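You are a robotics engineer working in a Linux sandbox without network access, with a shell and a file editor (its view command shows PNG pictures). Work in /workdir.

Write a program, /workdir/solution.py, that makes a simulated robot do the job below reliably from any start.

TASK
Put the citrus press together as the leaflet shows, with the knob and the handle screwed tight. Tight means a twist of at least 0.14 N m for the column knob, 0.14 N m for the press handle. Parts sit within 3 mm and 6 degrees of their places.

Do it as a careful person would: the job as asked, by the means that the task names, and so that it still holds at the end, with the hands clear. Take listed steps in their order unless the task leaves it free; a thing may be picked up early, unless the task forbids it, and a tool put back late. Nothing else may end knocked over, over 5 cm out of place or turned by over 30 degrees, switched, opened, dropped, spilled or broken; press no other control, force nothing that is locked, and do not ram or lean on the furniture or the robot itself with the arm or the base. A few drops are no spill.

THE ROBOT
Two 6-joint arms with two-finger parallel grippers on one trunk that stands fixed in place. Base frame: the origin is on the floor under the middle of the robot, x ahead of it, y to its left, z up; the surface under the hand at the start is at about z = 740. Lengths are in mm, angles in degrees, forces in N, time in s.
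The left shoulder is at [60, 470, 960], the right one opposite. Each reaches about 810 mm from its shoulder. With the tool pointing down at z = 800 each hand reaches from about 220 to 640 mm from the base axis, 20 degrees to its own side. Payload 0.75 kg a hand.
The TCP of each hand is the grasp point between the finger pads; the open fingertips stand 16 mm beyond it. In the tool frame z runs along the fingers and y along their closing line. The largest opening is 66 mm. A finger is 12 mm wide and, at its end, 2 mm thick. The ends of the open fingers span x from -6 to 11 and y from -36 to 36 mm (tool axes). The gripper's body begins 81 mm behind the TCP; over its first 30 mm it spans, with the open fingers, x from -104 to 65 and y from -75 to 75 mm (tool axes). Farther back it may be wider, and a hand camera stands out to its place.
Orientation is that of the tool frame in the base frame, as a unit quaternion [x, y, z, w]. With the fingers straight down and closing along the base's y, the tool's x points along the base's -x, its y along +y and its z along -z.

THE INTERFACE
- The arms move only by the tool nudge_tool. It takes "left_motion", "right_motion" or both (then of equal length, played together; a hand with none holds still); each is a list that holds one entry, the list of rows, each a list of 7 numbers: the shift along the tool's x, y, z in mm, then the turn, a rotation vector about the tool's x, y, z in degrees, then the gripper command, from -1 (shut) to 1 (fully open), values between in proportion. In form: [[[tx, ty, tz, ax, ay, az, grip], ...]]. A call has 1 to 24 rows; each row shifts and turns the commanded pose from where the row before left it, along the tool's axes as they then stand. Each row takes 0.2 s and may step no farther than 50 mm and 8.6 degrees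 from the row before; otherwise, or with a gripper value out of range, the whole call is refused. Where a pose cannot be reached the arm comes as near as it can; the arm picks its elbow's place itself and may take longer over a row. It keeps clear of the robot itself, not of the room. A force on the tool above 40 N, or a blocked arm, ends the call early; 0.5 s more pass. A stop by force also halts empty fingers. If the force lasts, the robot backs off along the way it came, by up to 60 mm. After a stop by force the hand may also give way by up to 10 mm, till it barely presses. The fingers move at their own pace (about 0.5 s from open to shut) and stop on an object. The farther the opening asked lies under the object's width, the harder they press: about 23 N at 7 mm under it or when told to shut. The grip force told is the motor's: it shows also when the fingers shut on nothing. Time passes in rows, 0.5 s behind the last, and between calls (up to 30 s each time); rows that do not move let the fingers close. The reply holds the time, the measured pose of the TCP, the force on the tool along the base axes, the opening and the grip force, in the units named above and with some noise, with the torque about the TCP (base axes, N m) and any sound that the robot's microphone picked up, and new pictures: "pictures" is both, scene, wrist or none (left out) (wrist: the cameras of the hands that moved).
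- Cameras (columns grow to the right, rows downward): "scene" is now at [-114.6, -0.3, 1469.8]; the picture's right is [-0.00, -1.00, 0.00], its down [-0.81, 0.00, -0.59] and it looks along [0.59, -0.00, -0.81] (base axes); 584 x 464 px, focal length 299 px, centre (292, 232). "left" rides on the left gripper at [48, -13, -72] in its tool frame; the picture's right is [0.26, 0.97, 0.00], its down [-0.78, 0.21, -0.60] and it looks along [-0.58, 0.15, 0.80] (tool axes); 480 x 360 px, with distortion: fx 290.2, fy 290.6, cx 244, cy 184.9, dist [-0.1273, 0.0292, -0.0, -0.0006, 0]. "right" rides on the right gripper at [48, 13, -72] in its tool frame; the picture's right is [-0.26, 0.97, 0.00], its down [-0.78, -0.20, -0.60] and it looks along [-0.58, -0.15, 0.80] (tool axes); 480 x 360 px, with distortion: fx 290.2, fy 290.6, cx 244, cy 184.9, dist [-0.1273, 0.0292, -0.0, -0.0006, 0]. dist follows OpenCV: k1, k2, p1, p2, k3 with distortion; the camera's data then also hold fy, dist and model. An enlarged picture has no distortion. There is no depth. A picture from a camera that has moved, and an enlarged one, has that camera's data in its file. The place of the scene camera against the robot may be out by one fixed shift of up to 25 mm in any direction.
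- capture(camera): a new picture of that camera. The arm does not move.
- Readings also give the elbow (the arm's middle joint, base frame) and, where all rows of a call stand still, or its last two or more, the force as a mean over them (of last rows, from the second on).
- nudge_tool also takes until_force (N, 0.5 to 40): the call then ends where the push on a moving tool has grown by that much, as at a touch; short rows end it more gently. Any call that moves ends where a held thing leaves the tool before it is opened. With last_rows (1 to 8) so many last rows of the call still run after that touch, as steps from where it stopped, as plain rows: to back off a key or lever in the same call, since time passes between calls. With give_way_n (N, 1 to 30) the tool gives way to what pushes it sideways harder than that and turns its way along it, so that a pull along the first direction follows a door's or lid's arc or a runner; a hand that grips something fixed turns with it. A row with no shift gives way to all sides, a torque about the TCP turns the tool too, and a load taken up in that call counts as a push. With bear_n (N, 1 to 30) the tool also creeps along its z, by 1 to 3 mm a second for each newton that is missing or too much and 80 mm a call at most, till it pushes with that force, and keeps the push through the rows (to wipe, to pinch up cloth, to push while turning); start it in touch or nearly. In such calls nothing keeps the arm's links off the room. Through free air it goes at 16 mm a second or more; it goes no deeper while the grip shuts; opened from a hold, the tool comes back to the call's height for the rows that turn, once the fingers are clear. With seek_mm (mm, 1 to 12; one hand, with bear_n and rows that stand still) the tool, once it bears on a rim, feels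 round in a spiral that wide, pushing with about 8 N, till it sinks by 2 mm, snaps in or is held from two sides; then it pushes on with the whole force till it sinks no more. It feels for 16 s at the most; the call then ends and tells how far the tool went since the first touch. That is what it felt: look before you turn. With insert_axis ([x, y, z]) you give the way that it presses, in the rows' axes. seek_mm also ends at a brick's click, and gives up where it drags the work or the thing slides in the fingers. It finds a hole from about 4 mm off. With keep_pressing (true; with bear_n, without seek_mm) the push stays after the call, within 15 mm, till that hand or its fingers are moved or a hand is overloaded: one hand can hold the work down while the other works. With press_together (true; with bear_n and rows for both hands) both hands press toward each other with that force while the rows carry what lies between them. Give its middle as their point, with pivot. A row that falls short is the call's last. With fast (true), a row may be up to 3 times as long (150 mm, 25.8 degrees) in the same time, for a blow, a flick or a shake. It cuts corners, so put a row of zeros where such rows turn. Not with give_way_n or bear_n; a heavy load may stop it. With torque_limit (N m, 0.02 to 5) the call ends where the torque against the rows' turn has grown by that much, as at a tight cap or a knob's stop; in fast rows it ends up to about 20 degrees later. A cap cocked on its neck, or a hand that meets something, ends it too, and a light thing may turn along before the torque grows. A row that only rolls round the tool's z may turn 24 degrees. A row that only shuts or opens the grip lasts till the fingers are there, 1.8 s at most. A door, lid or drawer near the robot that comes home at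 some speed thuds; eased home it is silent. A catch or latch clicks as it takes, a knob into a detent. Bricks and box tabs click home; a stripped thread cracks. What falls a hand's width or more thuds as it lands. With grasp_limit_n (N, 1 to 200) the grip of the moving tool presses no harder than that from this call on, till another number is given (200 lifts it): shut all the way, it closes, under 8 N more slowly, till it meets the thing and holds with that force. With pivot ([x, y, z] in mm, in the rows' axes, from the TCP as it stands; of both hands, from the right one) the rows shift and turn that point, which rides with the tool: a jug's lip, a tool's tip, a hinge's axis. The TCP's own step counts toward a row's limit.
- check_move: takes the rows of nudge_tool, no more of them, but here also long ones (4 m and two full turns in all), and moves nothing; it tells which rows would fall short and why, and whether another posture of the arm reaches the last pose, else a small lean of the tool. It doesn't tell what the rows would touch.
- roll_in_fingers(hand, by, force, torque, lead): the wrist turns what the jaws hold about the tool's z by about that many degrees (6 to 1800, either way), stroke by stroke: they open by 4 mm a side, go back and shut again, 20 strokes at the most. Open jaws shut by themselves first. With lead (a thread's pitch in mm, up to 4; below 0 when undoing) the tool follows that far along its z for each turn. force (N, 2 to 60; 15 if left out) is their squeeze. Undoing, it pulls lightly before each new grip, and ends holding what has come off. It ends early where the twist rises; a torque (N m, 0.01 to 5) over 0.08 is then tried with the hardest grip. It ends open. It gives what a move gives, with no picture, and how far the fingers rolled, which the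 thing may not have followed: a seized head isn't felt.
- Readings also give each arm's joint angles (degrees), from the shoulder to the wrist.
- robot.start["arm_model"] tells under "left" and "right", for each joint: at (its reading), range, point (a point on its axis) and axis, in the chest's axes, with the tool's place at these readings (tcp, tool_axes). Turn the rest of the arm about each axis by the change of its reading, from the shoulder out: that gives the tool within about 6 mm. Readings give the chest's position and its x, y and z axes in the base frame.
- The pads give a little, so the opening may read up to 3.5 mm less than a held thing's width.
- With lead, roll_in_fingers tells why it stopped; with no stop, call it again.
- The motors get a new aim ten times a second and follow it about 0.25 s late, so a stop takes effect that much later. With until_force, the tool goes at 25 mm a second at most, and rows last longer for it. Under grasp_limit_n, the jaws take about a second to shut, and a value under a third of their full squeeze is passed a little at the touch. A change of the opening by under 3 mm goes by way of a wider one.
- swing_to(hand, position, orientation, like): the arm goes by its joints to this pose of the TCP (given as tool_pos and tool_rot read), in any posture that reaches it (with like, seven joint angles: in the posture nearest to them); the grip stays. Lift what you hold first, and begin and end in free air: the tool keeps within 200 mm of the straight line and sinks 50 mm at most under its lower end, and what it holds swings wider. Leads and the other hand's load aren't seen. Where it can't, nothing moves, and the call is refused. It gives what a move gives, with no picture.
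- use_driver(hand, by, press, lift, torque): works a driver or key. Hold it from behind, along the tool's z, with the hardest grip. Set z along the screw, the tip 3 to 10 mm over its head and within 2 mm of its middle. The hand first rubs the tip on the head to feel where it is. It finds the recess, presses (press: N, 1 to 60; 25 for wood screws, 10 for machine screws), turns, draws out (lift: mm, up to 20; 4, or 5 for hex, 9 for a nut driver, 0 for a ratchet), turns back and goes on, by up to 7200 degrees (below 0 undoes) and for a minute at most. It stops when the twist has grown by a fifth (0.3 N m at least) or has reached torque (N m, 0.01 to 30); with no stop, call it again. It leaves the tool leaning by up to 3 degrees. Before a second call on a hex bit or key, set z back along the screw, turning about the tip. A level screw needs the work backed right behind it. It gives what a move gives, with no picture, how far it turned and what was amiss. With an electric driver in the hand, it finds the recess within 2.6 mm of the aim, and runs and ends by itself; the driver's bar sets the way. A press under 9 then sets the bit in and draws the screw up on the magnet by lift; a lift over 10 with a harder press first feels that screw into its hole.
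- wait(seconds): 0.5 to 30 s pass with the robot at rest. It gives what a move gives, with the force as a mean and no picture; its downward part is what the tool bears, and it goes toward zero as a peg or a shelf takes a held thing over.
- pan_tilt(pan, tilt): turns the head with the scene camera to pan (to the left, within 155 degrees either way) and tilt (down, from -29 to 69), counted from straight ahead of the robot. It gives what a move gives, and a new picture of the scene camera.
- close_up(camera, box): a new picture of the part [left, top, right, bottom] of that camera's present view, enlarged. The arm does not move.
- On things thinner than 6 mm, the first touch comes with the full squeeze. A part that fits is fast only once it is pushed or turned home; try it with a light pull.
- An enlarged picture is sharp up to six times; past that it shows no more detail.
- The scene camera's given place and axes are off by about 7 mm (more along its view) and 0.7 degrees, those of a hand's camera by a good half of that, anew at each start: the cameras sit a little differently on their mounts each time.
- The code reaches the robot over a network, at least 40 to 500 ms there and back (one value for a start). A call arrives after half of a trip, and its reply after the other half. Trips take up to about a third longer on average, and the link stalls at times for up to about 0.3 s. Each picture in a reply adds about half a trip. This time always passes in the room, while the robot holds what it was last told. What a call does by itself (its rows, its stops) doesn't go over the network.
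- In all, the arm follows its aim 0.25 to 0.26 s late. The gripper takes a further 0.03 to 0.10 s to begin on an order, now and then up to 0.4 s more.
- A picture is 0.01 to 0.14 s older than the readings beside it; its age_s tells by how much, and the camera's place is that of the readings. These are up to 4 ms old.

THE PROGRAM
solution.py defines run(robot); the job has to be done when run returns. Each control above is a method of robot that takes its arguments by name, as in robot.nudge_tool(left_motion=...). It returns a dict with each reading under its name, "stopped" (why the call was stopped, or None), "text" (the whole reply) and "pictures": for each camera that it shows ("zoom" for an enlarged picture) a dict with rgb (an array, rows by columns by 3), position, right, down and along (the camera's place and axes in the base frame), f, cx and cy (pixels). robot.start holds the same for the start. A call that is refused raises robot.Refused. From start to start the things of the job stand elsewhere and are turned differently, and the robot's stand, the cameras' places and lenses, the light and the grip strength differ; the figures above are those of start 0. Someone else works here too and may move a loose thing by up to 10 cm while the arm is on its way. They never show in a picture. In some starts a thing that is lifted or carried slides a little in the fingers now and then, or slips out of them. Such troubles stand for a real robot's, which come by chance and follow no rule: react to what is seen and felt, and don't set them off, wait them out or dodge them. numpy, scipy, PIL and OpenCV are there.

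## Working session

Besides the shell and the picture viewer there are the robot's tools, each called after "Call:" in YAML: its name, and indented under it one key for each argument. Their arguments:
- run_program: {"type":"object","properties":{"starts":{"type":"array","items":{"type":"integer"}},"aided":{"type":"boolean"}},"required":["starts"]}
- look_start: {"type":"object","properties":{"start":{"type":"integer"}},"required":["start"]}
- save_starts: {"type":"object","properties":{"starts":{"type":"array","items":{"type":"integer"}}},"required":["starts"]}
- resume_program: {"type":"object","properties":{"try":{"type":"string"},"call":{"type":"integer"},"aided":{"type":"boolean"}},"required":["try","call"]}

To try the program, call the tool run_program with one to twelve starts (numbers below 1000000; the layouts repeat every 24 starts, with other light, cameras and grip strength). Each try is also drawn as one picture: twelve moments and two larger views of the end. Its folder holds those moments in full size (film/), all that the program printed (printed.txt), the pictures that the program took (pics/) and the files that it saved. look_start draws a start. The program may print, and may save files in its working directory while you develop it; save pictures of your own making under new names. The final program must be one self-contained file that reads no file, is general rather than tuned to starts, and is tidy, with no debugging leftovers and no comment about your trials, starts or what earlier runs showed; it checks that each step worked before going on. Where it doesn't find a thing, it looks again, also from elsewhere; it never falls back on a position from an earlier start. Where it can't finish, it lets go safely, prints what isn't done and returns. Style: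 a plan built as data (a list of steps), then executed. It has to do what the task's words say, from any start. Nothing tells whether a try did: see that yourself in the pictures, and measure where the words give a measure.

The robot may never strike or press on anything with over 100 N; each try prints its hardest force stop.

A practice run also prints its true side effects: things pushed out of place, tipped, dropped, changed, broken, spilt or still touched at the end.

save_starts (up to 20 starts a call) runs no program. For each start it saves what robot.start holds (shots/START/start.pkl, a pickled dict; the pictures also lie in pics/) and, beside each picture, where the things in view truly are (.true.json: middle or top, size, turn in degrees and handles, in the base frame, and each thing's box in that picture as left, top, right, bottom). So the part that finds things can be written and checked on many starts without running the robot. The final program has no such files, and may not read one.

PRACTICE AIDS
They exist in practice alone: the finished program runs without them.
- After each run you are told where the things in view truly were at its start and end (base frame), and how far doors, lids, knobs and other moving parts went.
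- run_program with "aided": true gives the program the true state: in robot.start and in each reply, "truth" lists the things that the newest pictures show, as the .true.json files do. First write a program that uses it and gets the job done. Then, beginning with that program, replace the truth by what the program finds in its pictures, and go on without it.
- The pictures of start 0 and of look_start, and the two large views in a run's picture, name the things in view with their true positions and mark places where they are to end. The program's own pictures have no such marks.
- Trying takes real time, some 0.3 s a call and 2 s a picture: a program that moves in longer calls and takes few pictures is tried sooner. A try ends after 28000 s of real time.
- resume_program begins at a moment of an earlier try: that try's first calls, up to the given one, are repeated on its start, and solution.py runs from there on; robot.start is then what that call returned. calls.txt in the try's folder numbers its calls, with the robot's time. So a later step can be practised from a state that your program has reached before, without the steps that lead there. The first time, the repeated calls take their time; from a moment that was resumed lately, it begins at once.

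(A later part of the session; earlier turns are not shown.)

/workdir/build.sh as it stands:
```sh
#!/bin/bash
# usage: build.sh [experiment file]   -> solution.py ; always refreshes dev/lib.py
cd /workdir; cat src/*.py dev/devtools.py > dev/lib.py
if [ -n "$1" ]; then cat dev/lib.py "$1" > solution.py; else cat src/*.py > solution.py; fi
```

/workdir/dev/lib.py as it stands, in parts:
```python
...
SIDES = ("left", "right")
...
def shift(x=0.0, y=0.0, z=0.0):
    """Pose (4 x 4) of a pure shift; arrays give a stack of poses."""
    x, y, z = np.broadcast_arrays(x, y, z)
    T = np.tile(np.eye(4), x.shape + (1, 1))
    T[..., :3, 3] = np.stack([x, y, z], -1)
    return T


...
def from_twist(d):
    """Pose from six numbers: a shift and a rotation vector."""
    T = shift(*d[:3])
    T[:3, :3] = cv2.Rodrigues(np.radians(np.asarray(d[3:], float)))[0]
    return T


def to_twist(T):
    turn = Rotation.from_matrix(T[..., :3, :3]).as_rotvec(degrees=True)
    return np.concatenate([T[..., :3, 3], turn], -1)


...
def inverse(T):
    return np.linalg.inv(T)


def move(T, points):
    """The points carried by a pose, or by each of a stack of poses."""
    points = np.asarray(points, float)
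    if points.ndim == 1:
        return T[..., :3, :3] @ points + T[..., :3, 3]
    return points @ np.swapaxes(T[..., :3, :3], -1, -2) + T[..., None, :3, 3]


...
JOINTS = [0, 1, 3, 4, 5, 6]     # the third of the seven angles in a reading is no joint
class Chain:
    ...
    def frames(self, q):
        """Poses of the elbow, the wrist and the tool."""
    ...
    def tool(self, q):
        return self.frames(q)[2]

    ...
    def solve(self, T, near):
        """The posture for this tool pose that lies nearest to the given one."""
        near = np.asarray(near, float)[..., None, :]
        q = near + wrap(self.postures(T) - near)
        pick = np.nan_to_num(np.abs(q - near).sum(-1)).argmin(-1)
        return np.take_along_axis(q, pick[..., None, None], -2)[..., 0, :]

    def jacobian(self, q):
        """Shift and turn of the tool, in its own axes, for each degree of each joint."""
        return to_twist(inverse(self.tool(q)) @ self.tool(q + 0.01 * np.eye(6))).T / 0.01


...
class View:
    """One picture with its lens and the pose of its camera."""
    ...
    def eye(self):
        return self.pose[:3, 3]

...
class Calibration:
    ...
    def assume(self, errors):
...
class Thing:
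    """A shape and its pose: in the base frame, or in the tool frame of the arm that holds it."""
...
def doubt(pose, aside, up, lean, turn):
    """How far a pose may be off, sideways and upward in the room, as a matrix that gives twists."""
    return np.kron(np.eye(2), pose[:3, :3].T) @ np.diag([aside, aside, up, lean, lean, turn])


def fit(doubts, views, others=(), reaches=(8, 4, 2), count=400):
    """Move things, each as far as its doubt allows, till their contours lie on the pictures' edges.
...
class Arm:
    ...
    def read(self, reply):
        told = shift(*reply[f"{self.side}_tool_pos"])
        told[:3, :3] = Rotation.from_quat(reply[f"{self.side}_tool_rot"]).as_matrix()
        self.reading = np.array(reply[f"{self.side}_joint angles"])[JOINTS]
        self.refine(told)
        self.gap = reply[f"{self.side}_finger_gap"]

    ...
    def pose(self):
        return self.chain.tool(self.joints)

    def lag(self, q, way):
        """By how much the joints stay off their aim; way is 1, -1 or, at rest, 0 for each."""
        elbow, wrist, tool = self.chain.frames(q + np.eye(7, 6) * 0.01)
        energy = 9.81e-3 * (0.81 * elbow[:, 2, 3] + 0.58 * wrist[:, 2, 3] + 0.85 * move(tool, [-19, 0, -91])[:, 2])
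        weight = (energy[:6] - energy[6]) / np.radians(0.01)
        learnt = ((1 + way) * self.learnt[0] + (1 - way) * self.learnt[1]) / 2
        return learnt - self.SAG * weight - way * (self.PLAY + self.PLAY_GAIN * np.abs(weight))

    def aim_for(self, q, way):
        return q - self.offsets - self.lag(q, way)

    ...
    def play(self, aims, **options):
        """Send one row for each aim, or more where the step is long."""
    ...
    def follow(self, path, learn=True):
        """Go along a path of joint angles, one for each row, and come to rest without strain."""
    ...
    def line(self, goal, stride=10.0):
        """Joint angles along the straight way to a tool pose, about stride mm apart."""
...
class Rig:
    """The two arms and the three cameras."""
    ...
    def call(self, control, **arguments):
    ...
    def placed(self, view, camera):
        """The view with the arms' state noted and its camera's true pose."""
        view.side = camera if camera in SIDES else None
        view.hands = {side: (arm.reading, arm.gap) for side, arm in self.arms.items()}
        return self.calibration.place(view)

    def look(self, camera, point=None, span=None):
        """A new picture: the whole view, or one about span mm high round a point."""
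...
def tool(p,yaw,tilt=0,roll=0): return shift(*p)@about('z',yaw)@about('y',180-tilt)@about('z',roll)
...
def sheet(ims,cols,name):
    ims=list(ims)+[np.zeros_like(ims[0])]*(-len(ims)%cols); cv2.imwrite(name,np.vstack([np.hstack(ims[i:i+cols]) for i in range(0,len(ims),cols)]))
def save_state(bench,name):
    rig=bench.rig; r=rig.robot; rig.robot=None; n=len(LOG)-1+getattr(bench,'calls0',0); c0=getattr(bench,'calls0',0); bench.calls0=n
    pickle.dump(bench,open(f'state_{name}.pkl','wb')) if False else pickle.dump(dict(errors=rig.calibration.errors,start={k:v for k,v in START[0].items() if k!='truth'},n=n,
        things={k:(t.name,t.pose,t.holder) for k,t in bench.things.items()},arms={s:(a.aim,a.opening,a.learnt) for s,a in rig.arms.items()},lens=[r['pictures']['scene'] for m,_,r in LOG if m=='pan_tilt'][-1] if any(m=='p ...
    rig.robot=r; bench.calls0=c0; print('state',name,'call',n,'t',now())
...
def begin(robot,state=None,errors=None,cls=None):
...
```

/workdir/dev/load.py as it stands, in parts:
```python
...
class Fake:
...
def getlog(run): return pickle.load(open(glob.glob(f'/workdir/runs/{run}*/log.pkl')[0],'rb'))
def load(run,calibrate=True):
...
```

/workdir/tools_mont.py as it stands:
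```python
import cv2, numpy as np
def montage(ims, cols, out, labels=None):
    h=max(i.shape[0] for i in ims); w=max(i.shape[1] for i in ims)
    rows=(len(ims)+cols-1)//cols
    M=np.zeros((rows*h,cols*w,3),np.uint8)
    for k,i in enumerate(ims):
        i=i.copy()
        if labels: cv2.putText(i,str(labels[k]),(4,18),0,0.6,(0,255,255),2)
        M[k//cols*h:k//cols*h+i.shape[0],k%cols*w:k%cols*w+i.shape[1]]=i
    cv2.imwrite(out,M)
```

```bash
cd /workdir/dev; cat > t14.py <<'E'
from load import *
np.set_printoptions(precision=2,suppress=True,linewidth=190)
for run in ('007','010'):
  LOG=getlog(run)
  rig=Rig(Fake(LOG[0][2]))
  for i,(n,k,r) in enumerate(LOG):
    if 'left_tool_pos' in r: last=r
    if k.get('camera') in SIDES or n=='start':
      for s in ([k['camera']] if k else SIDES):
        if s!='left': continue
        a=rig.arms[s]; a.read(last); p=r['pictures'].get(s) or r['pictures']['zoom']
        told=shift(*last[f'{s}_tool_pos']); told[:3,:3]=Rotation.from_quat(last[f'{s}_tool_rot']).as_matrix()
        q=np.array(last[f'{s}_joint angles'])[JOINTS]; F=a.told_chain.tool(q); C=View(p).told@inverse(rig.calibration.told_mounts[s])
        print(run,i,s,'cam-tool',to_twist(inverse(told)@C),'tool-fk',to_twist(inverse(F)@told),q.round())
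E
python3 t14.py
```

```text
007 0 left cam-tool [ 0.    0.   -0.2  -0.06  0.03 -0.02] tool-fk [-0.32  0.2   0.19  0.1  -0.1  -0.1 ] [60.  8. 73.  0. 99. 60.]
007 8 left cam-tool [ 1.15  0.31 -0.02 -0.04  0.09  0.19] tool-fk [ 0.22  0.18 -0.31 -0.05  0.02 -0.08] [  30.   11.  106.  -14.   46. -122.]
007 10 left cam-tool [ 0.88 -0.32 -0.16  0.26  0.02  0.01] tool-fk [ 0.    0.23  0.04  0.03 -0.   -0.02] [  40.   24.   89.  -28.   80. -111.]
007 12 left cam-tool [ 0.58  0.29 -0.45  0.07 -0.1  -0.04] tool-fk [-0.5  -0.07  0.02  0.   -0.02 -0.03] [  6.  19. 110.  55.  69. -83.]
007 14 left cam-tool [ 0.16 -0.23 -0.09  0.04 -0.01  0.05] tool-fk [ 0.06 -0.33 -0.06 -0.01 -0.08 -0.06] [ 26.  12. 104.   1.  54.  56.]
007 16 left cam-tool [ 0.7   0.13  0.12 -0.08 -0.13  0.2 ] tool-fk [-0.3  -0.08  0.04 -0.04 -0.02 -0.07] [ 55.   0. 132. -55.  62.  40.]
007 18 left cam-tool [-0.11 -0.72 -0.25  0.03 -0.07 -0.06] tool-fk [ 0.01 -0.11  0.18  0.07 -0.05 -0.08] [ -5. -24. 138.  58.  48.  60.]
007 55 left cam-tool [ 0.22 -0.05  0.23  0.03  0.15  0.08] tool-fk [ 0.26  0.02  0.32 -0.05 -0.09 -0.01] [43. 16. 84. -4. 30.  9.]
007 57 left cam-tool [ 0.5  -0.14 -0.04 -0.03 -0.05  0.02] tool-fk [ 0.14  0.08  0.03  0.02 -0.05  0.11] [ 59.  21.  90. -76.  41.  97.]
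007 60 left cam-tool [ 0.84 -0.28  0.17  0.19 -0.01  0.05] tool-fk [-0.2  -0.04  0.3  -0.03 -0.07  0.03] [  47.   35.   73.   -4.   48. -168.]
007 61 left cam-tool [ 0.94 -0.22  0.11  0.19 -0.    0.06] tool-fk [-0.2  -0.04  0.3  -0.03 -0.07  0.03] [  47.   35.   73.   -4.   48. -168.]
007 64 left cam-tool [ 0.52 -0.89  0.08  0.05 -0.   -0.04] tool-fk [-0.23  0.27  0.06 -0.   -0.12 -0.08] [ 24.  22.  96.   6.  33. 173.]
007 67 left cam-tool [ 0.08 -0.45 -0.13  0.03 -0.05  0.03] tool-fk [-0.52 -0.56  0.08  0.11 -0.1  -0.05] [ 25.  32. 116. 172.  40.   8.]
007 89 left cam-tool [ 1.24  0.27 -0.52  0.01 -0.01  0.03] tool-fk [-0.42  0.02  0.29  0.04 -0.02  0.05] [  26.   51.   74.   87.   50. -114.]
010 0 left cam-tool [ 0.    0.   -0.2  -0.06  0.03 -0.02] tool-fk [-0.32  0.2   0.19  0.1  -0.1  -0.1 ] [60.  8. 73.  0. 99. 60.]
010 20 left cam-tool [ 1.05 -0.47  0.06 -0.06 -0.02  0.01] tool-fk [-0.03  0.23  0.28  0.07 -0.04  0.06] [ 46.  45.  90. -80.  57. 131.]
010 38 left cam-tool [ 1.05  0.37 -0.35  0.07  0.03  0.08] tool-fk [ 0.26  0.18  0.54 -0.06 -0.02 -0.11] [ 34.  33.  59.  45.  42. -51.]
010 43 left cam-tool [ 1.06  0.54 -0.32  0.    0.01  0.11] tool-fk [-0.98 -0.29 -0.37  0.05 -0.11 -0.06] [ 33.  35.  60.  47.  41. -55.]
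010 50 left cam-tool [ 0.59  0.33 -0.41 -0.06 -0.   -0.06] tool-fk [-0.21  0.45 -0.11  0.01 -0.07  0.06] [ 33.  34.  60.  47.  42. -55.]
010 54 left cam-tool [ 0.33 -0.03 -0.24 -0.05 -0.    0.23] tool-fk [-0.18 -0.25 -0.13  0.11 -0.06  0.03] [ 33.  35.  61.  48.  40. -56.]
```

```bash
cd /workdir; cat > dev/exp6.py <<'E'
@guarded
def run(robot):
    b=begin(robot,'/workdir/runs/010_start0/state_hover.pkl'); rig=b.rig; arm=b.arms['left']; base=b.things['base']; top=move(base.pose,[0,0,262])
    arm.learnt[:]=0
    for k in range(6):
        rig.call('wait',seconds=[.5,.5,2,2,5,10][k]); rig.call('capture',camera='left')
    rng=np.random.default_rng(1); rig.call('wait',seconds=.5); T0=arm.pose
    for k in range(22):
        d=rng.normal(0,1.2,3) if k<16 else rng.normal(0,8,3)*[1,1,0]+[0,0,rng.uniform(0,20)]
        T=shift(*d)@T0; path=arm.line(T); NOTES.append((len(LOG),path[-1]-arm.offsets)); arm.follow(path,False); 
        rig.look('scene',top+[0,0,55],140); rig.look('right',top+[0,0,35],130); rig.call('capture',camera='left'); rig.call('wait',seconds=.5)
    save_state(b,'end')
E
./build.sh dev/exp6.py
```

```text
(no output)
```

Call:
resume_program:
  try: "010_start0"
  call: 34

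```text
start 0: the program ran to its end; ended at 193 s after 124 calls; force stops 0; side effects: cp sleeve is still touched; picture: runs/011_start0/film.png
truly, at the start (base frame, mm): press base middle [500.0, 18.0, 874.0], turned -81.0 degrees; juice cup middle [322.0, 28.0, 768.0], turned 64.0 degrees; spacer sleeve middle [571.0, 224.0, 785.0], turned -171.0 degrees; ring bracket middle [440.0, 262.0, 754.0], turned -110.0 degrees; juice funnel middle [410.0, -329.0, 764.0], turned -159.0 degrees; strainer cone middle [548.0, -146.0, 761.0], turned 117.0 degrees; coil spring middle [663.0, 152.0, 777.0], turned -63.0 degrees; press head middle [498.0, 421.0, 768.0], turned -90.0 degrees; column knob middle [449.0, -144.0, 754.0], turned -97.0 degrees; press handle middle [559.0, -395.0, 789.0], turned -16.0 degrees; drying ring middle [381.0, -229.0, 760.0], turned 90.0 degrees; peg board middle [548.0, -295.0, 751.0], turned -90.0 degrees
truly, at the end (base frame, mm): press base middle [500.0, 18.0, 874.0], turned -81.0 degrees; juice cup middle [322.0, 28.0, 768.0], turned 64.0 degrees; spacer sleeve middle [541.0, 28.0, 1079.0], turned 100.0 degrees; ring bracket middle [440.0, 262.0, 754.0], turned -110.0 degrees; juice funnel middle [410.0, -329.0, 764.0], turned -159.0 degrees; strainer cone middle [548.0, -146.0, 761.0], turned 117.0 degrees; coil spring middle [663.0, 152.0, 777.0], turned -63.0 degrees; press head middle [498.0, 421.0, 768.0], turned -90.0 degrees; column knob middle [449.0, -144.0, 754.0], turned -97.0 degrees; press handle middle [559.0, -395.0, 789.0], turned -16.0 degrees; leaflet middle [721.0, -220.0, 873.0], turned -90.0 degrees; drying ring middle [381.0, -229.0, 760.0], turned 90.0 degrees; peg board middle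 [548.0, -295.0, 751.0], turned -90.0 degrees
state end call 158 t 192.5
```

```bash
cd /workdir/dev; cat > t15.py <<'E'
from load import *
np.set_printoptions(precision=2,suppress=True,linewidth=190)
LOG=getlog('011'); N=dict(pickle.load(open('../runs/011_start0/notes.pkl','rb'))); d=pickle.load(open('../runs/010_start0/state_hover.pkl','rb'))
rig=Rig(Fake(d['start'])); rig.calibration.assume(d['errors']); a=rig.arms['left']; things={k:Thing(*v) for k,v in d['things'].items()}
th,base=things['sleeve'],things['base']; vs=[]; ref=None
def tp(r): return np.array(r['left_tool_pos'])
for i,(n,k,r) in enumerate(LOG[1:],1):
    if 'left_tool_pos' in r:
        for x in rig.arms.values(): x.read(r)
        last=r
    if i in N: tgt=N[i]; after=a.reading.copy(); p1=tp(r)
    if n=='close_up': vs.append(rig.placed(View(r['pictures']['zoom']),k['camera']))
    if n=='capture':
        C=View(r['pictures']['left']).told@inverse(rig.calibration.told_mounts['left'])
        if not vs: print(last['t'],tp(last),C[:3,3]-tp(last))
    if n=='wait' and vs:
        W=vs[0].frames['left'][2]
        if ref is None: fit({th:doubt(W@th.pose,3,3,2,5),base:doubt(base.pose,2,1,.2,.3)},vs,(),(12,6,3,2))
        t2,b2=copy.copy(th),copy.copy(base)
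        for _ in range(2): fit({t2:doubt(W@th.pose,3,3,2,5),b2:doubt(base.pose,2,1,.01,.01)},vs,(),(4,2))
        rel=move(W@t2.pose@inverse(th.pose),[0,0,0])-W[:3,3]-(move(b2.pose,[0,0,256])-move(base.pose,[0,0,256])); ref=1
        print(i,'miss',after-tgt,'creep',tp(r)-p1,'cam-read',C[:3,3]-tp(r),'seen-read',rel-(tp(r)-p1)); vs=[]
E
python3 t15.py
```

```text
66.4 [ 554.9   24.3 1072.7] [ 0.    0.79 -0.66]
68.1 [ 554.8   24.3 1072.9] [ 0.09  0.79 -0.64]
71.4 [ 554.9   24.3 1073.2] [-0.02  0.78 -0.72]
74.6 [ 554.9   24.3 1073.4] [-0.13  0.78 -0.7 ]
80.9 [ 554.7   24.5 1073.8] [ 0.06  0.57 -0.77]
92.1 [ 554.6   24.5 1074.2] [ 0.03  0.75 -0.64]
19 miss [ 0.02  0.04  0.41  0.14 -0.16  0.15] creep [0.1 0.2 0.7] cam-read [-0.18  0.49 -1.02] seen-read [-0.11 -0.2  -0.63]
24 miss [ 0.17  0.25  0.25  0.22 -0.07 -0.25] creep [0.  0.3 0.8] cam-read [-0.22  0.29 -1.38] seen-read [-0.21 -0.6  -0.69]
29 miss [-0.08  0.    0.29  0.24 -0.06 -0.05] creep [-0.2 -0.1  0. ] cam-read [-0.21  0.65 -0.68] seen-read [ 0.03 -0.23 -0.21]
34 miss [ 0.03 -0.3   0.33  0.38  0.24 -0.25] creep [ 0.7 -0.1  0.9] cam-read [-0.07  0.88 -0.83] seen-read [-0.59 -0.12 -0.61]
39 miss [ 0.16 -0.01  0.21 -0.34 -0.13  0.45] creep [-0.3 -0.1  0.7] cam-read [-0.1  0.5 -1.2] seen-read [-0.25 -0.26 -0.96]
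44 miss [-0.09 -0.12  0.13  0.2   0.27  0.11] creep [0.  0.  0.5] cam-read [-0.09  0.56 -0.73] seen-read [-0.14 -0.24 -0.26]
49 miss [ 0.07  0.17  0.41  0.32 -0.4  -0.27] creep [-1.   0.2  0.5] cam-read [-0.03  0.87 -1.74] seen-read [-0.34 -0.22 -1.1 ]
54 miss [ 0.03  0.22  0.37  0.34 -0.53 -0.22] creep [-0.3 -0.1  0.2] cam-read [ 0.18  0.81 -0.98] seen-read [ 0.21 -0.06 -0.43]
59 miss [ 0.21  0.11  0.13  0.35 -0.36 -0.06] creep [ 0.1  0.5 -0.2] cam-read [ 0.16  0.68 -0.68] seen-read [-0.08 -0.25 -0.15]
64 miss [-0.06  0.02 -0.04  0.05 -0.1   0.02] creep [-0.3 -0.2  0. ] cam-read [ 0.31  1.02 -0.89] seen-read [ 0.3   0.06 -0.13]
69 miss [ 0.04  0.06  0.1  -0.1   0.2   0.17] creep [0.  0.  0.3] cam-read [-0.01  0.77 -0.81] seen-read [-0.14 -0.25 -0.3 ]
74 miss [-0.03  0.33  0.2   0.06 -0.03  0.07] creep [-0.2  0.1  0.5] cam-read [ 0.12  0.57 -1.23] seen-read [ 0.12 -0.27 -0.6 ]
79 miss [ 0.03  0.53 -0.36  0.2   0.19  0.02] creep [0.1 0.2 0.3] cam-read [ 0.19  1.03 -0.94] seen-read [-0.16 -0.25 -0.38]
84 miss [-0.18  0.36 -0.23  0.05  0.02  0.05] creep [-0.1 -0.1  0.3] cam-read [-0.24  0.69 -0.94] seen-read [ 0.03 -0.16 -0.44]
89 miss [ 0.    0.41 -0.03  0.18  0.08 -0.22] creep [0.1 0.2 0.4] cam-read [-0.13  0.62 -0.94] seen-read [-0.22 -0.36 -0.38]
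94 miss [-0.07  0.45 -0.15  0.11  0.    0.06] creep [-0.4 -0.3  0. ] cam-read [ 0.03  0.59 -0.86] seen-read [ 0.05 -0.14 -0.28]
99 miss [-0.06  0.33  0.03  0.15 -0.07 -0.17] creep [-0.2 -0.1  0.2] cam-read [ 0.42  0.63 -0.92] seen-read [ 0.24 -0.1  -0.59]
104 miss [ 0.11 -0.12  0.42  0.34 -0.25 -0.25] creep [ 0.   0.3 -0.1] cam-read [ 0.14  0.59 -0.56] seen-read [ 0.11 -0.37 -0.11]
109 miss [-0.04  0.24  0.31  0.23 -0.34 -0.3 ] creep [-0.3  0.  -0.4] cam-read [ 0.08  0.53 -0.73] seen-read [ 0.21 -0.16 -0.21]
114 miss [ 0.15  0.11  0.48  0.    0.19 -0.  ] creep [-0.1  0.   0.9] cam-read [ 0.07  0.56 -1.12] seen-read [-0.07 -0.21 -0.85]
119 miss [ 0.09 -0.22  0.33  0.22  0.02 -0.19] creep [ 0.6 -0.1  0.4] cam-read [-0.07  0.54 -0.56] seen-read [ 0.07 -0.08 -0.24]
124 miss [ 0.08  0.27  0.37  0.36  0.16 -0.29] creep [0.2 0.4 0.7] cam-read [-0.09  0.43 -1.15] seen-read [-0.09 -0.37 -0.9 ]
```

```bash
cd /workdir/dev; cat > t16.py <<'E'
from load import *
import matplotlib; matplotlib.use('Agg'); import matplotlib.pyplot as P
LOG=getlog('011'); N=dict(pickle.load(open('../runs/011_start0/notes.pkl','rb'))); d=pickle.load(open('../runs/010_start0/state_hover.pkl','rb'))
rig=Rig(Fake(d['start'])); rig.calibration.assume(d['errors']); a=rig.arms['left']; D=[]; aim=d['arms']['left'][0]
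for i,(n,k,r) in enumerate(LOG[1:],1):
    before=a.reading.copy()
    if 'left_tool_pos' in r: a.read(r)
    if n=='nudge_tool':
        for row in k['left_motion'][0]: aim=a.told_chain.solve(a.told_chain.tool(aim)@from_twist(row[:6]),aim)
        D.append([N[i]-before,a.reading-N[i],0*before,aim-a.reading+a.lag(a.joints,np.zeros(6))]); after=a.reading.copy()
    if n=='wait' and D: D[-1][2]=a.reading-after
D=np.array(D)
for j in range(6):
    o=D[:,0,j].argsort(); print('joint',j); print(' step ',D[o,0,j]); print(' miss ',D[o,1,j]); print(' creep',D[o,2,j])
E
python3 t16.py 2>&1 || (sed -i '/matplotlib/d' t16.py; python3 t16.py)
```

```text
Traceback (most recent call last):
  File "/workdir/dev/t16.py", line 2, in <module>
    import matplotlib; matplotlib.use('Agg'); import matplotlib.pyplot as P
    ^^^^^^^^^^^^^^^^^
ModuleNotFoundError: No module named 'matplotlib'
joint 0
 step  [-0.93 -0.56 -0.51 -0.27 -0.27 -0.22 -0.15 -0.12 -0.11 -0.11  0.01  0.08  0.08  0.11  0.14  0.22  0.22  0.32  0.32  0.46  0.48  1.  ]
 miss  [-0.06 -0.06 -0.04 -0.09  0.03 -0.03 -0.08  0.02 -0.18 -0.07  0.04  0.16  0.03  0.17  0.    0.07  0.15  0.08  0.09  0.21  0.03  0.11]
 creep [ 0.02  0.01  0.02  0.    0.05 -0.   -0.   -0.02  0.02  0.06 -0.   -0.01 -0.01 -0.04 -0.02 -0.02 -0.   -0.05 -0.02 -0.05 -0.01 -0.03]
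joint 1
 step  [-3.84 -2.02 -0.54 -0.5  -0.44 -0.42 -0.41 -0.41 -0.37 -0.26 -0.25 -0.23 -0.18 -0.05  0.03  0.06  0.15  0.31  0.31  0.87  1.1   1.7 ]
 miss  [ 0.27  0.11  0.53  0.45  0.25  0.41  0.33  0.36  0.33  0.22  0.24  0.11  0.17  0.04  0.   -0.01  0.02 -0.3  -0.12  0.06 -0.22 -0.12]
 creep [-0.05 -0.05 -0.03 -0.05 -0.04 -0.03 -0.02 -0.04 -0.06 -0.06 -0.06 -0.04 -0.05 -0.04 -0.01  0.01 -0.01  0.02 -0.   -0.02  0.   -0.02]
joint 2
 step  [-6.05 -2.33 -1.38 -0.88 -0.75 -0.68 -0.63 -0.58 -0.29 -0.02  0.02  0.21  0.24  0.35  0.35  0.36  0.4   0.41  0.42  0.53  2.43  6.16]
 miss  [ 0.42  0.33  0.1   0.33  0.03 -0.04  0.13  0.29  0.37  0.13  0.41  0.2  -0.03 -0.15  0.25 -0.36  0.21  0.41 -0.23  0.48  0.31  0.37]
 creep [ 0.03  0.05  0.01 -0.11  0.01  0.03 -0.09  0.02  0.04  0.09 -0.05  0.01 -0.02  0.08 -0.07 -0.02 -0.14 -0.11  0.02 -0.01  0.18 -0.03]
joint 3
 step  [-3.67 -1.02 -0.94 -0.55 -0.54 -0.36 -0.32 -0.28 -0.18 -0.17 -0.13 -0.11 -0.07 -0.01  0.02  0.06  0.06  0.09  0.19  0.2   1.04  1.68]
 miss  [ 0.34  0.    0.22  0.38 -0.1   0.35  0.24  0.05 -0.34  0.2   0.34  0.32  0.18  0.15  0.22  0.14  0.05  0.11  0.06  0.2   0.36  0.23]
 creep [ 0.02  0.08  0.2   0.03  0.05  0.04  0.11  0.13  0.02 -0.09 -0.14 -0.13 -0.03  0.   -0.01 -0.02 -0.02 -0.04  0.   -0.08  0.01  0.07]
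joint 4
 step  [-1.87 -1.38 -0.53 -0.52 -0.43 -0.23 -0.14 -0.14 -0.05 -0.04  0.04  0.08  0.08  0.11  0.18  0.2   0.21  0.46  0.81  0.89  1.32  2.34]
 miss  [ 0.16 -0.34 -0.4   0.19 -0.13  0.02  0.   -0.07 -0.03 -0.36  0.02  0.08 -0.06 -0.16  0.27 -0.53  0.24  0.2  -0.1   0.19 -0.07 -0.25]
 creep [ 0.03 -0.09  0.44  0.01  0.21 -0.04 -0.07  0.12  0.03  0.01 -0.25  0.01  0.03  0.02  0.06 -0.03 -0.16 -0.01  0.02 -0.02  0.01  0.07]
joint 5
 step  [-2.58 -1.6  -0.35 -0.3  -0.22 -0.19 -0.18 -0.14 -0.11 -0.1  -0.09 -0.07 -0.03  0.02  0.11  0.37  0.43  0.53  0.64  1.29  1.35  5.06]
 miss  [-0.3  -0.29  0.05  0.11 -0.17  0.06  0.07 -0.25 -0.22 -0.27  0.15  0.02  0.45 -0.22  0.02 -0.05 -0.06  0.17 -0.25 -0.19 -0.   -0.25]
 creep [-0.05  0.   -0.03 -0.02  0.01  0.04 -0.02  0.02  0.02  0.29 -0.18 -0.08 -0.01  0.09  0.09 -0.32 -0.05 -0.18 -0.03 -0.23 -0.1  -0.02]
```

```bash
cd /workdir/dev; cat >> t16.py <<'E'
print()
for x in D: print('step',x[0],'miss',x[1],'creep',x[2][:3])
print([ (LOG[i][2]['left_wrist_force'],LOG[i+4][2]['left_wrist_force']) for i in N][:8])
print(np.array(LOG[list(N)[3]][1]['left_motion'][0]))
E
python3 t16.py | tail -30
```

```text
 creep [-0.05  0.   -0.03 -0.02  0.01  0.04 -0.02  0.02  0.02  0.29 -0.18 -0.08 -0.01  0.09  0.09 -0.32 -0.05 -0.18 -0.03 -0.23 -0.1  -0.02]

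step [-0.12 -0.05  0.02  0.06  0.11 -0.09] miss [ 0.02  0.04  0.41  0.14 -0.16  0.15] creep [-0.02 -0.04 -0.05]
step [ 0.11 -0.44  0.35  0.02 -0.14 -0.14] miss [ 0.17  0.25  0.25  0.22 -0.07 -0.25] creep [-0.04 -0.04 -0.07]
step [-0.15  0.03 -0.58 -0.32  0.08  0.37] miss [-0.08  0.    0.29  0.24 -0.06 -0.05] creep [-0.   -0.01  0.02]
step [ 0.08  0.31 -0.88 -0.55  0.21  0.64] miss [ 0.03 -0.3   0.33  0.38  0.24 -0.25] creep [-0.01  0.02 -0.11]
step [ 0.08  0.06  0.4  -0.18 -0.43 -0.03] miss [ 0.16 -0.01  0.21 -0.34 -0.13  0.45] creep [-0.01  0.01 -0.14]
step [-0.27  0.31 -0.63  0.2   0.18 -0.3 ] miss [-0.09 -0.12  0.13  0.2   0.27  0.11] creep [ 0.   -0.   -0.09]
step [ 0.22 -0.18  0.41 -0.11 -0.53 -0.1 ] miss [ 0.07  0.17  0.41  0.32 -0.4  -0.27] creep [-0.02 -0.05 -0.11]
step [-0.27 -0.26 -0.29 -0.13  0.2  -0.11] miss [ 0.03  0.22  0.37  0.34 -0.53 -0.22] creep [ 0.05 -0.06  0.04]
step [ 0.46 -0.23 -0.02 -0.36 -0.04  0.43] miss [ 0.21  0.11  0.13  0.35 -0.36 -0.06] creep [-0.05 -0.04  0.09]
step [-0.56  0.15 -0.68 -0.28  0.81 -0.07] miss [-0.06  0.02 -0.04  0.05 -0.1   0.02] creep [ 0.01 -0.01  0.03]
step [ 0.01  0.87 -1.38 -0.54  0.46  0.53] miss [ 0.04  0.06  0.1  -0.1   0.2   0.17] creep [-0.   -0.02  0.01]
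step [-0.22 -0.37  0.21  0.19 -0.05 -0.18] miss [-0.03  0.33  0.2   0.06 -0.03  0.07] creep [-0.   -0.06  0.01]
step [ 0.48 -0.54  0.36 -0.17 -0.52  0.11] miss [ 0.03  0.53 -0.36  0.2   0.19  0.02] creep [-0.01 -0.03 -0.02]
step [-0.11 -0.41  0.42  0.06 -0.23 -0.35] miss [-0.18  0.36 -0.23  0.05  0.02  0.05] creep [ 0.02 -0.04  0.02]
step [ 0.14 -0.42  0.24 -0.07  0.08  0.02] miss [ 0.    0.41 -0.03  0.18  0.08 -0.22] creep [-0.02 -0.03 -0.02]
step [-0.11 -0.5   0.35  0.09 -0.14 -0.19] miss [-0.07  0.45 -0.15  0.11  0.    0.06] creep [ 0.06 -0.05  0.08]
step [-0.93 -0.41 -0.75 -0.01  1.32 -0.22] miss [-0.06  0.33  0.03  0.15 -0.07 -0.17] creep [ 0.02 -0.02  0.01]
step [ 1.    1.7  -6.05 -3.67  2.34  5.06] miss [ 0.11 -0.12  0.42  0.34 -0.25 -0.25] creep [-0.03 -0.02  0.03]
step [-0.51 -0.25  2.43  1.68 -1.38 -2.58] miss [-0.04  0.24  0.31  0.23 -0.34 -0.3 ] creep [ 0.02 -0.06  0.18]
step [ 0.22 -2.02  0.53 -1.02  0.89  1.35] miss [ 0.15  0.11  0.48  0.    0.19 -0.  ] creep [-0.   -0.05 -0.01]
step [ 0.32  1.1  -2.33 -0.94  0.04  1.29] miss [ 0.09 -0.22  0.33  0.22  0.02 -0.19] creep [-0.02  0.    0.05]
step [ 0.32 -3.84  6.16  1.04 -1.87 -1.6 ] miss [ 0.08  0.27  0.37  0.36  0.16 -0.29] creep [-0.05 -0.05 -0.03]
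[([-2.5, 2.4, -2.6], [-1.3, 1.9, -2.6]), ([-2.4, 0.2, -4.0], [-1.6, 0.6, -3.6]), ([-0.9, 0.7, -2.5], [6.3, -4.5, 1.3]), ([-11.7, 7.1, -5.5], [-1.5, 1.2, -0.6]), ([-7.5, 5.0, -5.8], [-6.3, 3.3, -4.2]), ([-5.7, 3.9, -4.2], [-4.3, 3.3, -4.5]), ([2.4, -2.0, -3.4], [-4.9, 3.8, -5.3]), ([7.8, -4.1, -0.4], [5.8, -2.2, -1.6])]
[[ 8.44 -0.25  7.25  0.52  0.8  -0.41 -1.  ]
 [-0.81  0.26  2.04 -0.03  0.13 -0.01 -1.  ]
 [-0.    0.    0.    0.    0.    0.   -1.  ]
 [-0.    0.    0.    0.    0.    0.   -1.  ]
 [-8.25  0.47 -8.72 -0.49 -0.93  0.42 -1.  ]]
```

```bash
cd /workdir; cat > dev/exp7.py <<'E'
@guarded
def run(robot):
    b=begin(robot,'/workdir/runs/010_start0/state_hover.pkl'); rig=b.rig; arm=b.arms['left']
    arm.learnt[:]=0; arm.follow(arm.line(shift(-20,20,30)@arm.pose),False); q0=arm.joints; a0=arm.aim_for(q0,np.zeros(6)); r0=q0-arm.offsets
    def go(tag,ds): arm.play([a0+d for d in ds]); NOTES.append((tag,ds[-1]*np.ones(6),arm.reading-r0))
    for d in np.r_[np.arange(0,3,.15),np.arange(3,-3,-.15),np.arange(-3,1,.15)]: go('stair',[d])
    for rep in range(3):
      for s in (1,-1):
        go('back',[-3*s]*2); go('jump',[1.5*s]); go('hold',[1.5*s]); go('rest',[0.*s])
        go('back',[-3*s]*2); go('ramp',list(np.linspace(-3*s,1.5*s,6))); go('hold',[1.5*s]); go('rest',[0.*s])
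        go('back',[-3*s]*2); go('slow',list(np.linspace(-3*s,1.5*s,20))); go('hold',[1.5*s]); go('rest',[0.*s])
E
./build.sh dev/exp7.py
```

```text
(no output)
```

Call:
resume_program:
  try: "010_start0"
  call: 34

```text
start 0: the program ran to its end; ended at 270 s after 161 calls; force stops 0; side effects: cp sleeve is still touched; picture: runs/012_start0/film.png
truly, at the start (base frame, mm): press base middle [500.0, 18.0, 874.0], turned -81.0 degrees; juice cup middle [322.0, 28.0, 768.0], turned 64.0 degrees; spacer sleeve middle [571.0, 224.0, 785.0], turned -171.0 degrees; ring bracket middle [440.0, 262.0, 754.0], turned -110.0 degrees; juice funnel middle [410.0, -329.0, 764.0], turned -159.0 degrees; strainer cone middle [548.0, -146.0, 761.0], turned 117.0 degrees; coil spring middle [663.0, 152.0, 777.0], turned -63.0 degrees; press head middle [498.0, 421.0, 768.0], turned -90.0 degrees; column knob middle [449.0, -144.0, 754.0], turned -97.0 degrees; press handle middle [559.0, -395.0, 789.0], turned -16.0 degrees; drying ring middle [381.0, -229.0, 760.0], turned 90.0 degrees; peg board middle [548.0, -295.0, 751.0], turned -90.0 degrees
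truly, at the end (base frame, mm): press base middle [500.0, 18.0, 874.0], turned -81.0 degrees; juice cup middle [322.0, 28.0, 768.0], turned 64.0 degrees; spacer sleeve middle [536.0, 48.0, 1089.0], turned 101.0 degrees; ring bracket middle [440.0, 262.0, 754.0], turned -110.0 degrees; juice funnel middle [410.0, -329.0, 764.0], turned -159.0 degrees; strainer cone middle [548.0, -146.0, 761.0], turned 117.0 degrees; coil spring middle [663.0, 152.0, 777.0], turned -63.0 degrees; press head middle [498.0, 421.0, 768.0], turned -90.0 degrees; column knob middle [449.0, -144.0, 754.0], turned -97.0 degrees; press handle middle [559.0, -395.0, 789.0], turned -16.0 degrees; leaflet middle [721.0, -220.0, 873.0], turned -90.0 degrees; drying ring middle [381.0, -229.0, 760.0], turned 90.0 degrees; peg board middle [548.0, -295.0, 751.0], turned -90.0 degrees
```

```bash
cd /workdir/dev; cat > plot.py <<'E'
import cv2,numpy as np
def plot(series,w=500,h=300,title=''):
    im=np.full((h,w,3),255,np.uint8); X=np.concatenate([s[0] for s in series]); Y=np.concatenate([s[1] for s in series]); x0,x1,y0,y1=X.min(),X.max(),Y.min(),Y.max()
    f=lambda x,y:(int(40+(x-x0)/(x1-x0+1e-9)*(w-50)),int(h-20-(y-y0)/(y1-y0+1e-9)*(h-30)))
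    for lo,hi,ax in((x0,x1,0),(y0,y1,1)):
        st=10**np.floor(np.log10((hi-lo+1e-9)/2)); st*=5 if (hi-lo)/st>15 else 2 if (hi-lo)/st>8 else 1
        for v in np.arange(np.ceil(lo/st)*st,hi+1e-9,st):
            a,b=(f(v,y0),f(v,y1)) if ax==0 else (f(x0,v),f(x1,v)); cv2.line(im,a,b,(225,225,225)); cv2.putText(im,f'{v:.3g}' if abs(v)>1e-9 else '0',(a[0]-8,h-5) if ax==0 else (2,a[1]+4),0,.35,(0,0,0))
    for (x,y),c in zip(series,[(255,0,0),(0,0,255),(0,150,0),(0,0,0),(200,0,200),(0,160,200)]):
        P=[f(a,b) for a,b in zip(x,y)]; cv2.polylines(im,[np.array(P)],False,c,1,cv2.LINE_AA); [cv2.circle(im,p,2,c,-1) for p in P]
    cv2.putText(im,title,(50,20),0,.5,(0,0,0)); return im
E
cat > t17.py <<'E'
from load import *
from plot import plot
N=pickle.load(open('../runs/012_start0/notes.pkl','rb'))
S=np.array([(a,r) for t,a,r in N if t=='stair']); sheet([plot([(S[:,0,j],S[:,0,j]-S[:,1,j])],title=f'q{j}: aim-reading vs aim') for j in range(6)],3,'../tmp/a.png')
for tag in ('jump','ramp','slow'):
    for s in (1,-1):
        for i,(t,a,r) in enumerate(N):
            if t==tag and a[0]*s>0: print(tag,s,a-r,'hold',N[i+1][2]-r,'rest',N[i+2][2]-N[i+1][2])
E
python3 t17.py
```

```text
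jump 1 [-0.17  1.44 -0.1   0.47  0.39 -0.12] hold [-0.02  0.22  0.01 -0.01  0.29  0.16] rest [-1.32 -0.01 -0.73 -0.72 -1.16 -1.56]
jump 1 [ 0.19  1.3   0.32  0.18 -0.01  0.18] hold [ 0.01  0.01  0.3   0.16 -0.   -0.05] rest [-1.25 -0.03  0.05 -0.77 -1.67 -1.45]
jump 1 [ 0.03  1.36  0.41  0.53  0.17 -0.14] hold [ 0.1   0.    0.13 -0.03 -0.02  0.1 ] rest [-1.23  0.05 -0.8  -0.73 -1.07 -1.24]
jump -1 [-0.14 -2.19  0.4  -0.02 -0.63 -0.59] hold [-0.01 -0.13 -0.04 -0.14 -0.28 -0.06] rest [ 1.52 -0.01  1.35  1.45  0.58  0.89]
jump -1 [-0.22 -1.67  0.07 -0.02 -0.65 -0.52] hold [-0.08 -0.04 -0.25 -0.61 -0.01  0.29] rest [1.31 0.04 0.91 1.4  0.88 0.99]
jump -1 [-0.28 -1.55 -0.32  0.27 -0.33 -0.84] hold [-0.07 -0.02 -0.07 -0.04 -0.07 -0.23] rest [ 1.31 -0.06  0.21  1.44  1.13  1.1 ]
ramp 1 [-0.03  1.45  0.17  0.5   0.4  -0.11] hold [0.   0.02 0.05 0.01 0.04 0.04] rest [-1.48  0.04 -0.52 -0.19 -0.93 -1.86]
ramp 1 [ 0.1   0.99  0.74  0.5  -0.11 -0.09] hold [ 0.01  0.02  0.18  0.07 -0.01  0.02] rest [-1.02  0.02 -0.71 -0.83 -1.45 -1.29]
ramp 1 [ 0.02  0.92  1.15  0.78 -0.29 -0.79] hold [ 0.03  0.    0.29  0.22 -0.02  0.  ] rest [-1.37 -0.02 -1.03 -1.35 -0.95 -1.19]
ramp -1 [-0.21 -1.44 -0.66 -0.1  -0.2  -0.18] hold [ 0.   -0.04 -0.06  0.04 -0.19 -0.24] rest [ 1.22 -0.03  1.14  1.53  0.89  0.95]
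ramp -1 [-0.17 -1.32 -0.27 -0.11 -0.15 -0.03] hold [-0.01 -0.21  0.07  0.21 -0.38 -0.22] rest [1.37 0.06 1.08 0.8  1.37 1.87]
ramp -1 [-0.3  -1.35 -0.55  0.03 -0.33 -0.4 ] hold [-0.   -0.02 -0.17 -0.14 -0.02  0.03] rest [ 1.41 -0.05  0.74  1.17  0.91  1.28]
slow 1 [ 0.    1.06  0.49  0.29  0.15 -0.01] hold [ 0.01  0.04  0.21  0.12 -0.01  0.02] rest [-1.38 -0.   -1.42 -1.12 -0.8  -1.14]
slow 1 [-0.02  1.22  0.19  0.06  0.37  0.04] hold [ 0.02  0.09 -0.02  0.   -0.05 -0.02] rest [-1.35 -0.03 -0.74 -1.14 -1.18 -1.54]
slow 1 [-0.03  1.29  0.07  0.18  0.28  0.07] hold [-0.02  0.04  0.07  0.08  0.09 -0.04] rest [-1.29  0.01 -0.7  -0.96 -1.11 -1.25]
slow -1 [-0.17 -1.61 -0.25 -0.43 -0.07 -0.04] hold [-0.01 -0.03 -0.07 -0.01  0.01  0.01] rest [1.39 0.01 0.98 0.61 1.11 1.46]
slow -1 [-0.04 -1.5  -0.62 -0.52 -0.25  0.29] hold [-0.01 -0.03 -0.11 -0.02 -0.25  0.01] rest [ 1.45 -0.03  0.9   0.79  1.21  1.69]
slow -1 [-0.21 -1.38 -0.02 -0.03 -0.15 -0.12] hold [-0.02 -0.14  0.04  0.18 -0.26 -0.13] rest [ 1.3  -0.08  1.92  1.21  1.07  1.2 ]
```

View /workdir/tmp/a.png

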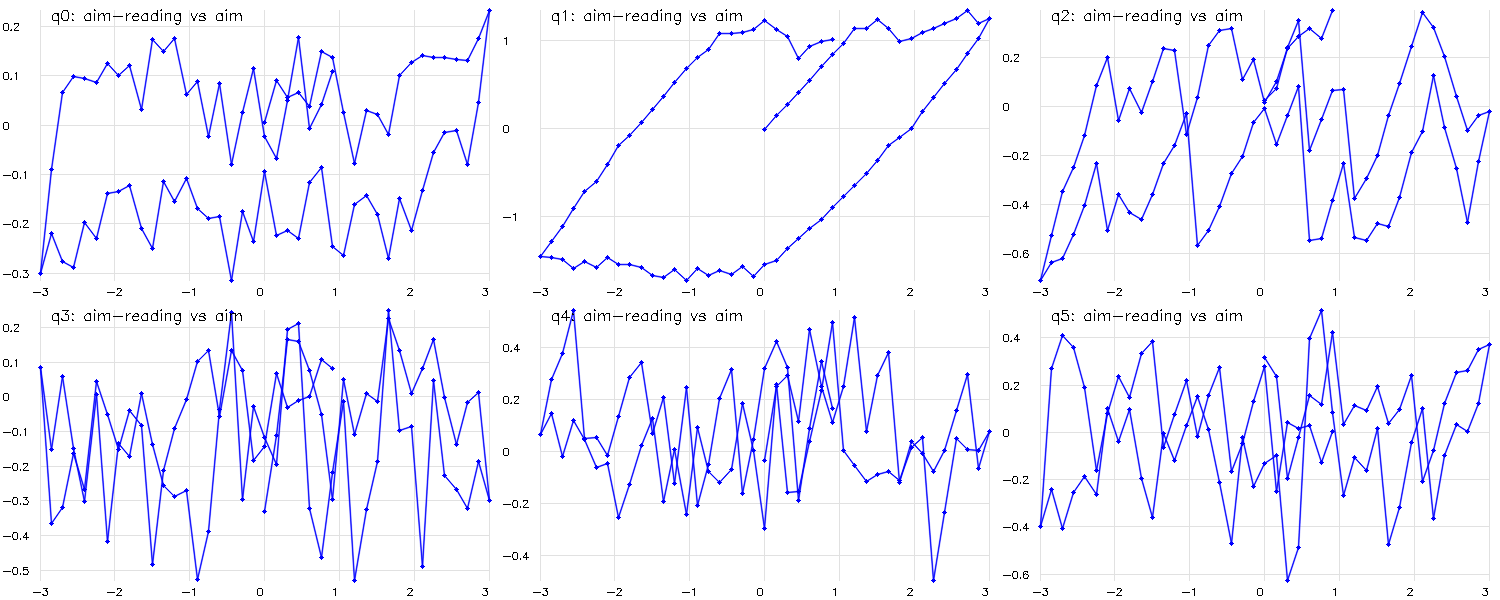

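```bash
cd /workdir/dev; cat > t18.py <<'E'
from load import *
from plot import plot
N=pickle.load(open('../runs/012_start0/notes.pkl','rb')); LOG=getlog('012'); d=pickle.load(open('../runs/010_start0/state_hover.pkl','rb'))
rig=Rig(Fake(d['start'])); a=rig.arms['left']; a.read(LOG[2][2]); J=a.told_chain.jacobian(a.reading); R=np.kron(np.eye(2),a.pose[:3,:3]); J=R@J
S=np.array([(a_,r) for t,a_,r in N if t=='stair']); E=(S[:,0]-S[:,1])
dn=E[42:60]-E[42:60].mean(0); up=np.r_[E[10:20],E[78:]]; up-=up.mean(0); X=np.r_[dn,up]
print(X.std(0)); print(np.corrcoef(X.T)); C=X@J.T; print(C.std(0)); print(np.corrcoef(C.T))
print('autocorr',[np.corrcoef(E[:-1,j],E[1:,j])[0,1].round(2) for j in range(6)])
print(np.array([LOG[i][2]['t'] for i in range(3,12)]))
E
python3 t18.py
```

```text
[0.07 0.1  0.16 0.15 0.16 0.17]
[[ 1.   -0.06  0.29 -0.39 -0.6   0.56]
 [-0.06  1.   -0.64 -0.12  0.36  0.26]
 [ 0.29 -0.64  1.    0.09 -0.36 -0.24]
 [-0.39 -0.12  0.09  1.   -0.08 -0.7 ]
 [-0.6   0.36 -0.36 -0.08  1.   -0.13]
 [ 0.56  0.26 -0.24 -0.7  -0.13  1.  ]]
[0.51 0.49 1.1  0.14 0.14 0.11]
[[ 1.    0.09  0.38 -0.39 -0.39  0.32]
 [ 0.09  1.    0.11  0.28 -0.18 -0.34]
 [ 0.38  0.11  1.   -0.73 -0.76  0.29]
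 [-0.39  0.28 -0.73  1.    0.44 -0.46]
 [-0.39 -0.18 -0.76  0.44  1.   -0.19]
 [ 0.32 -0.34  0.29 -0.46 -0.19  1.  ]]
autocorr [np.float64(0.82), np.float64(0.99), np.float64(0.8), np.float64(0.27), np.float64(0.29), np.float64(0.41)]
[68.7 69.7 70.7 71.7 72.8 73.8 74.7 75.8 76.8]
```

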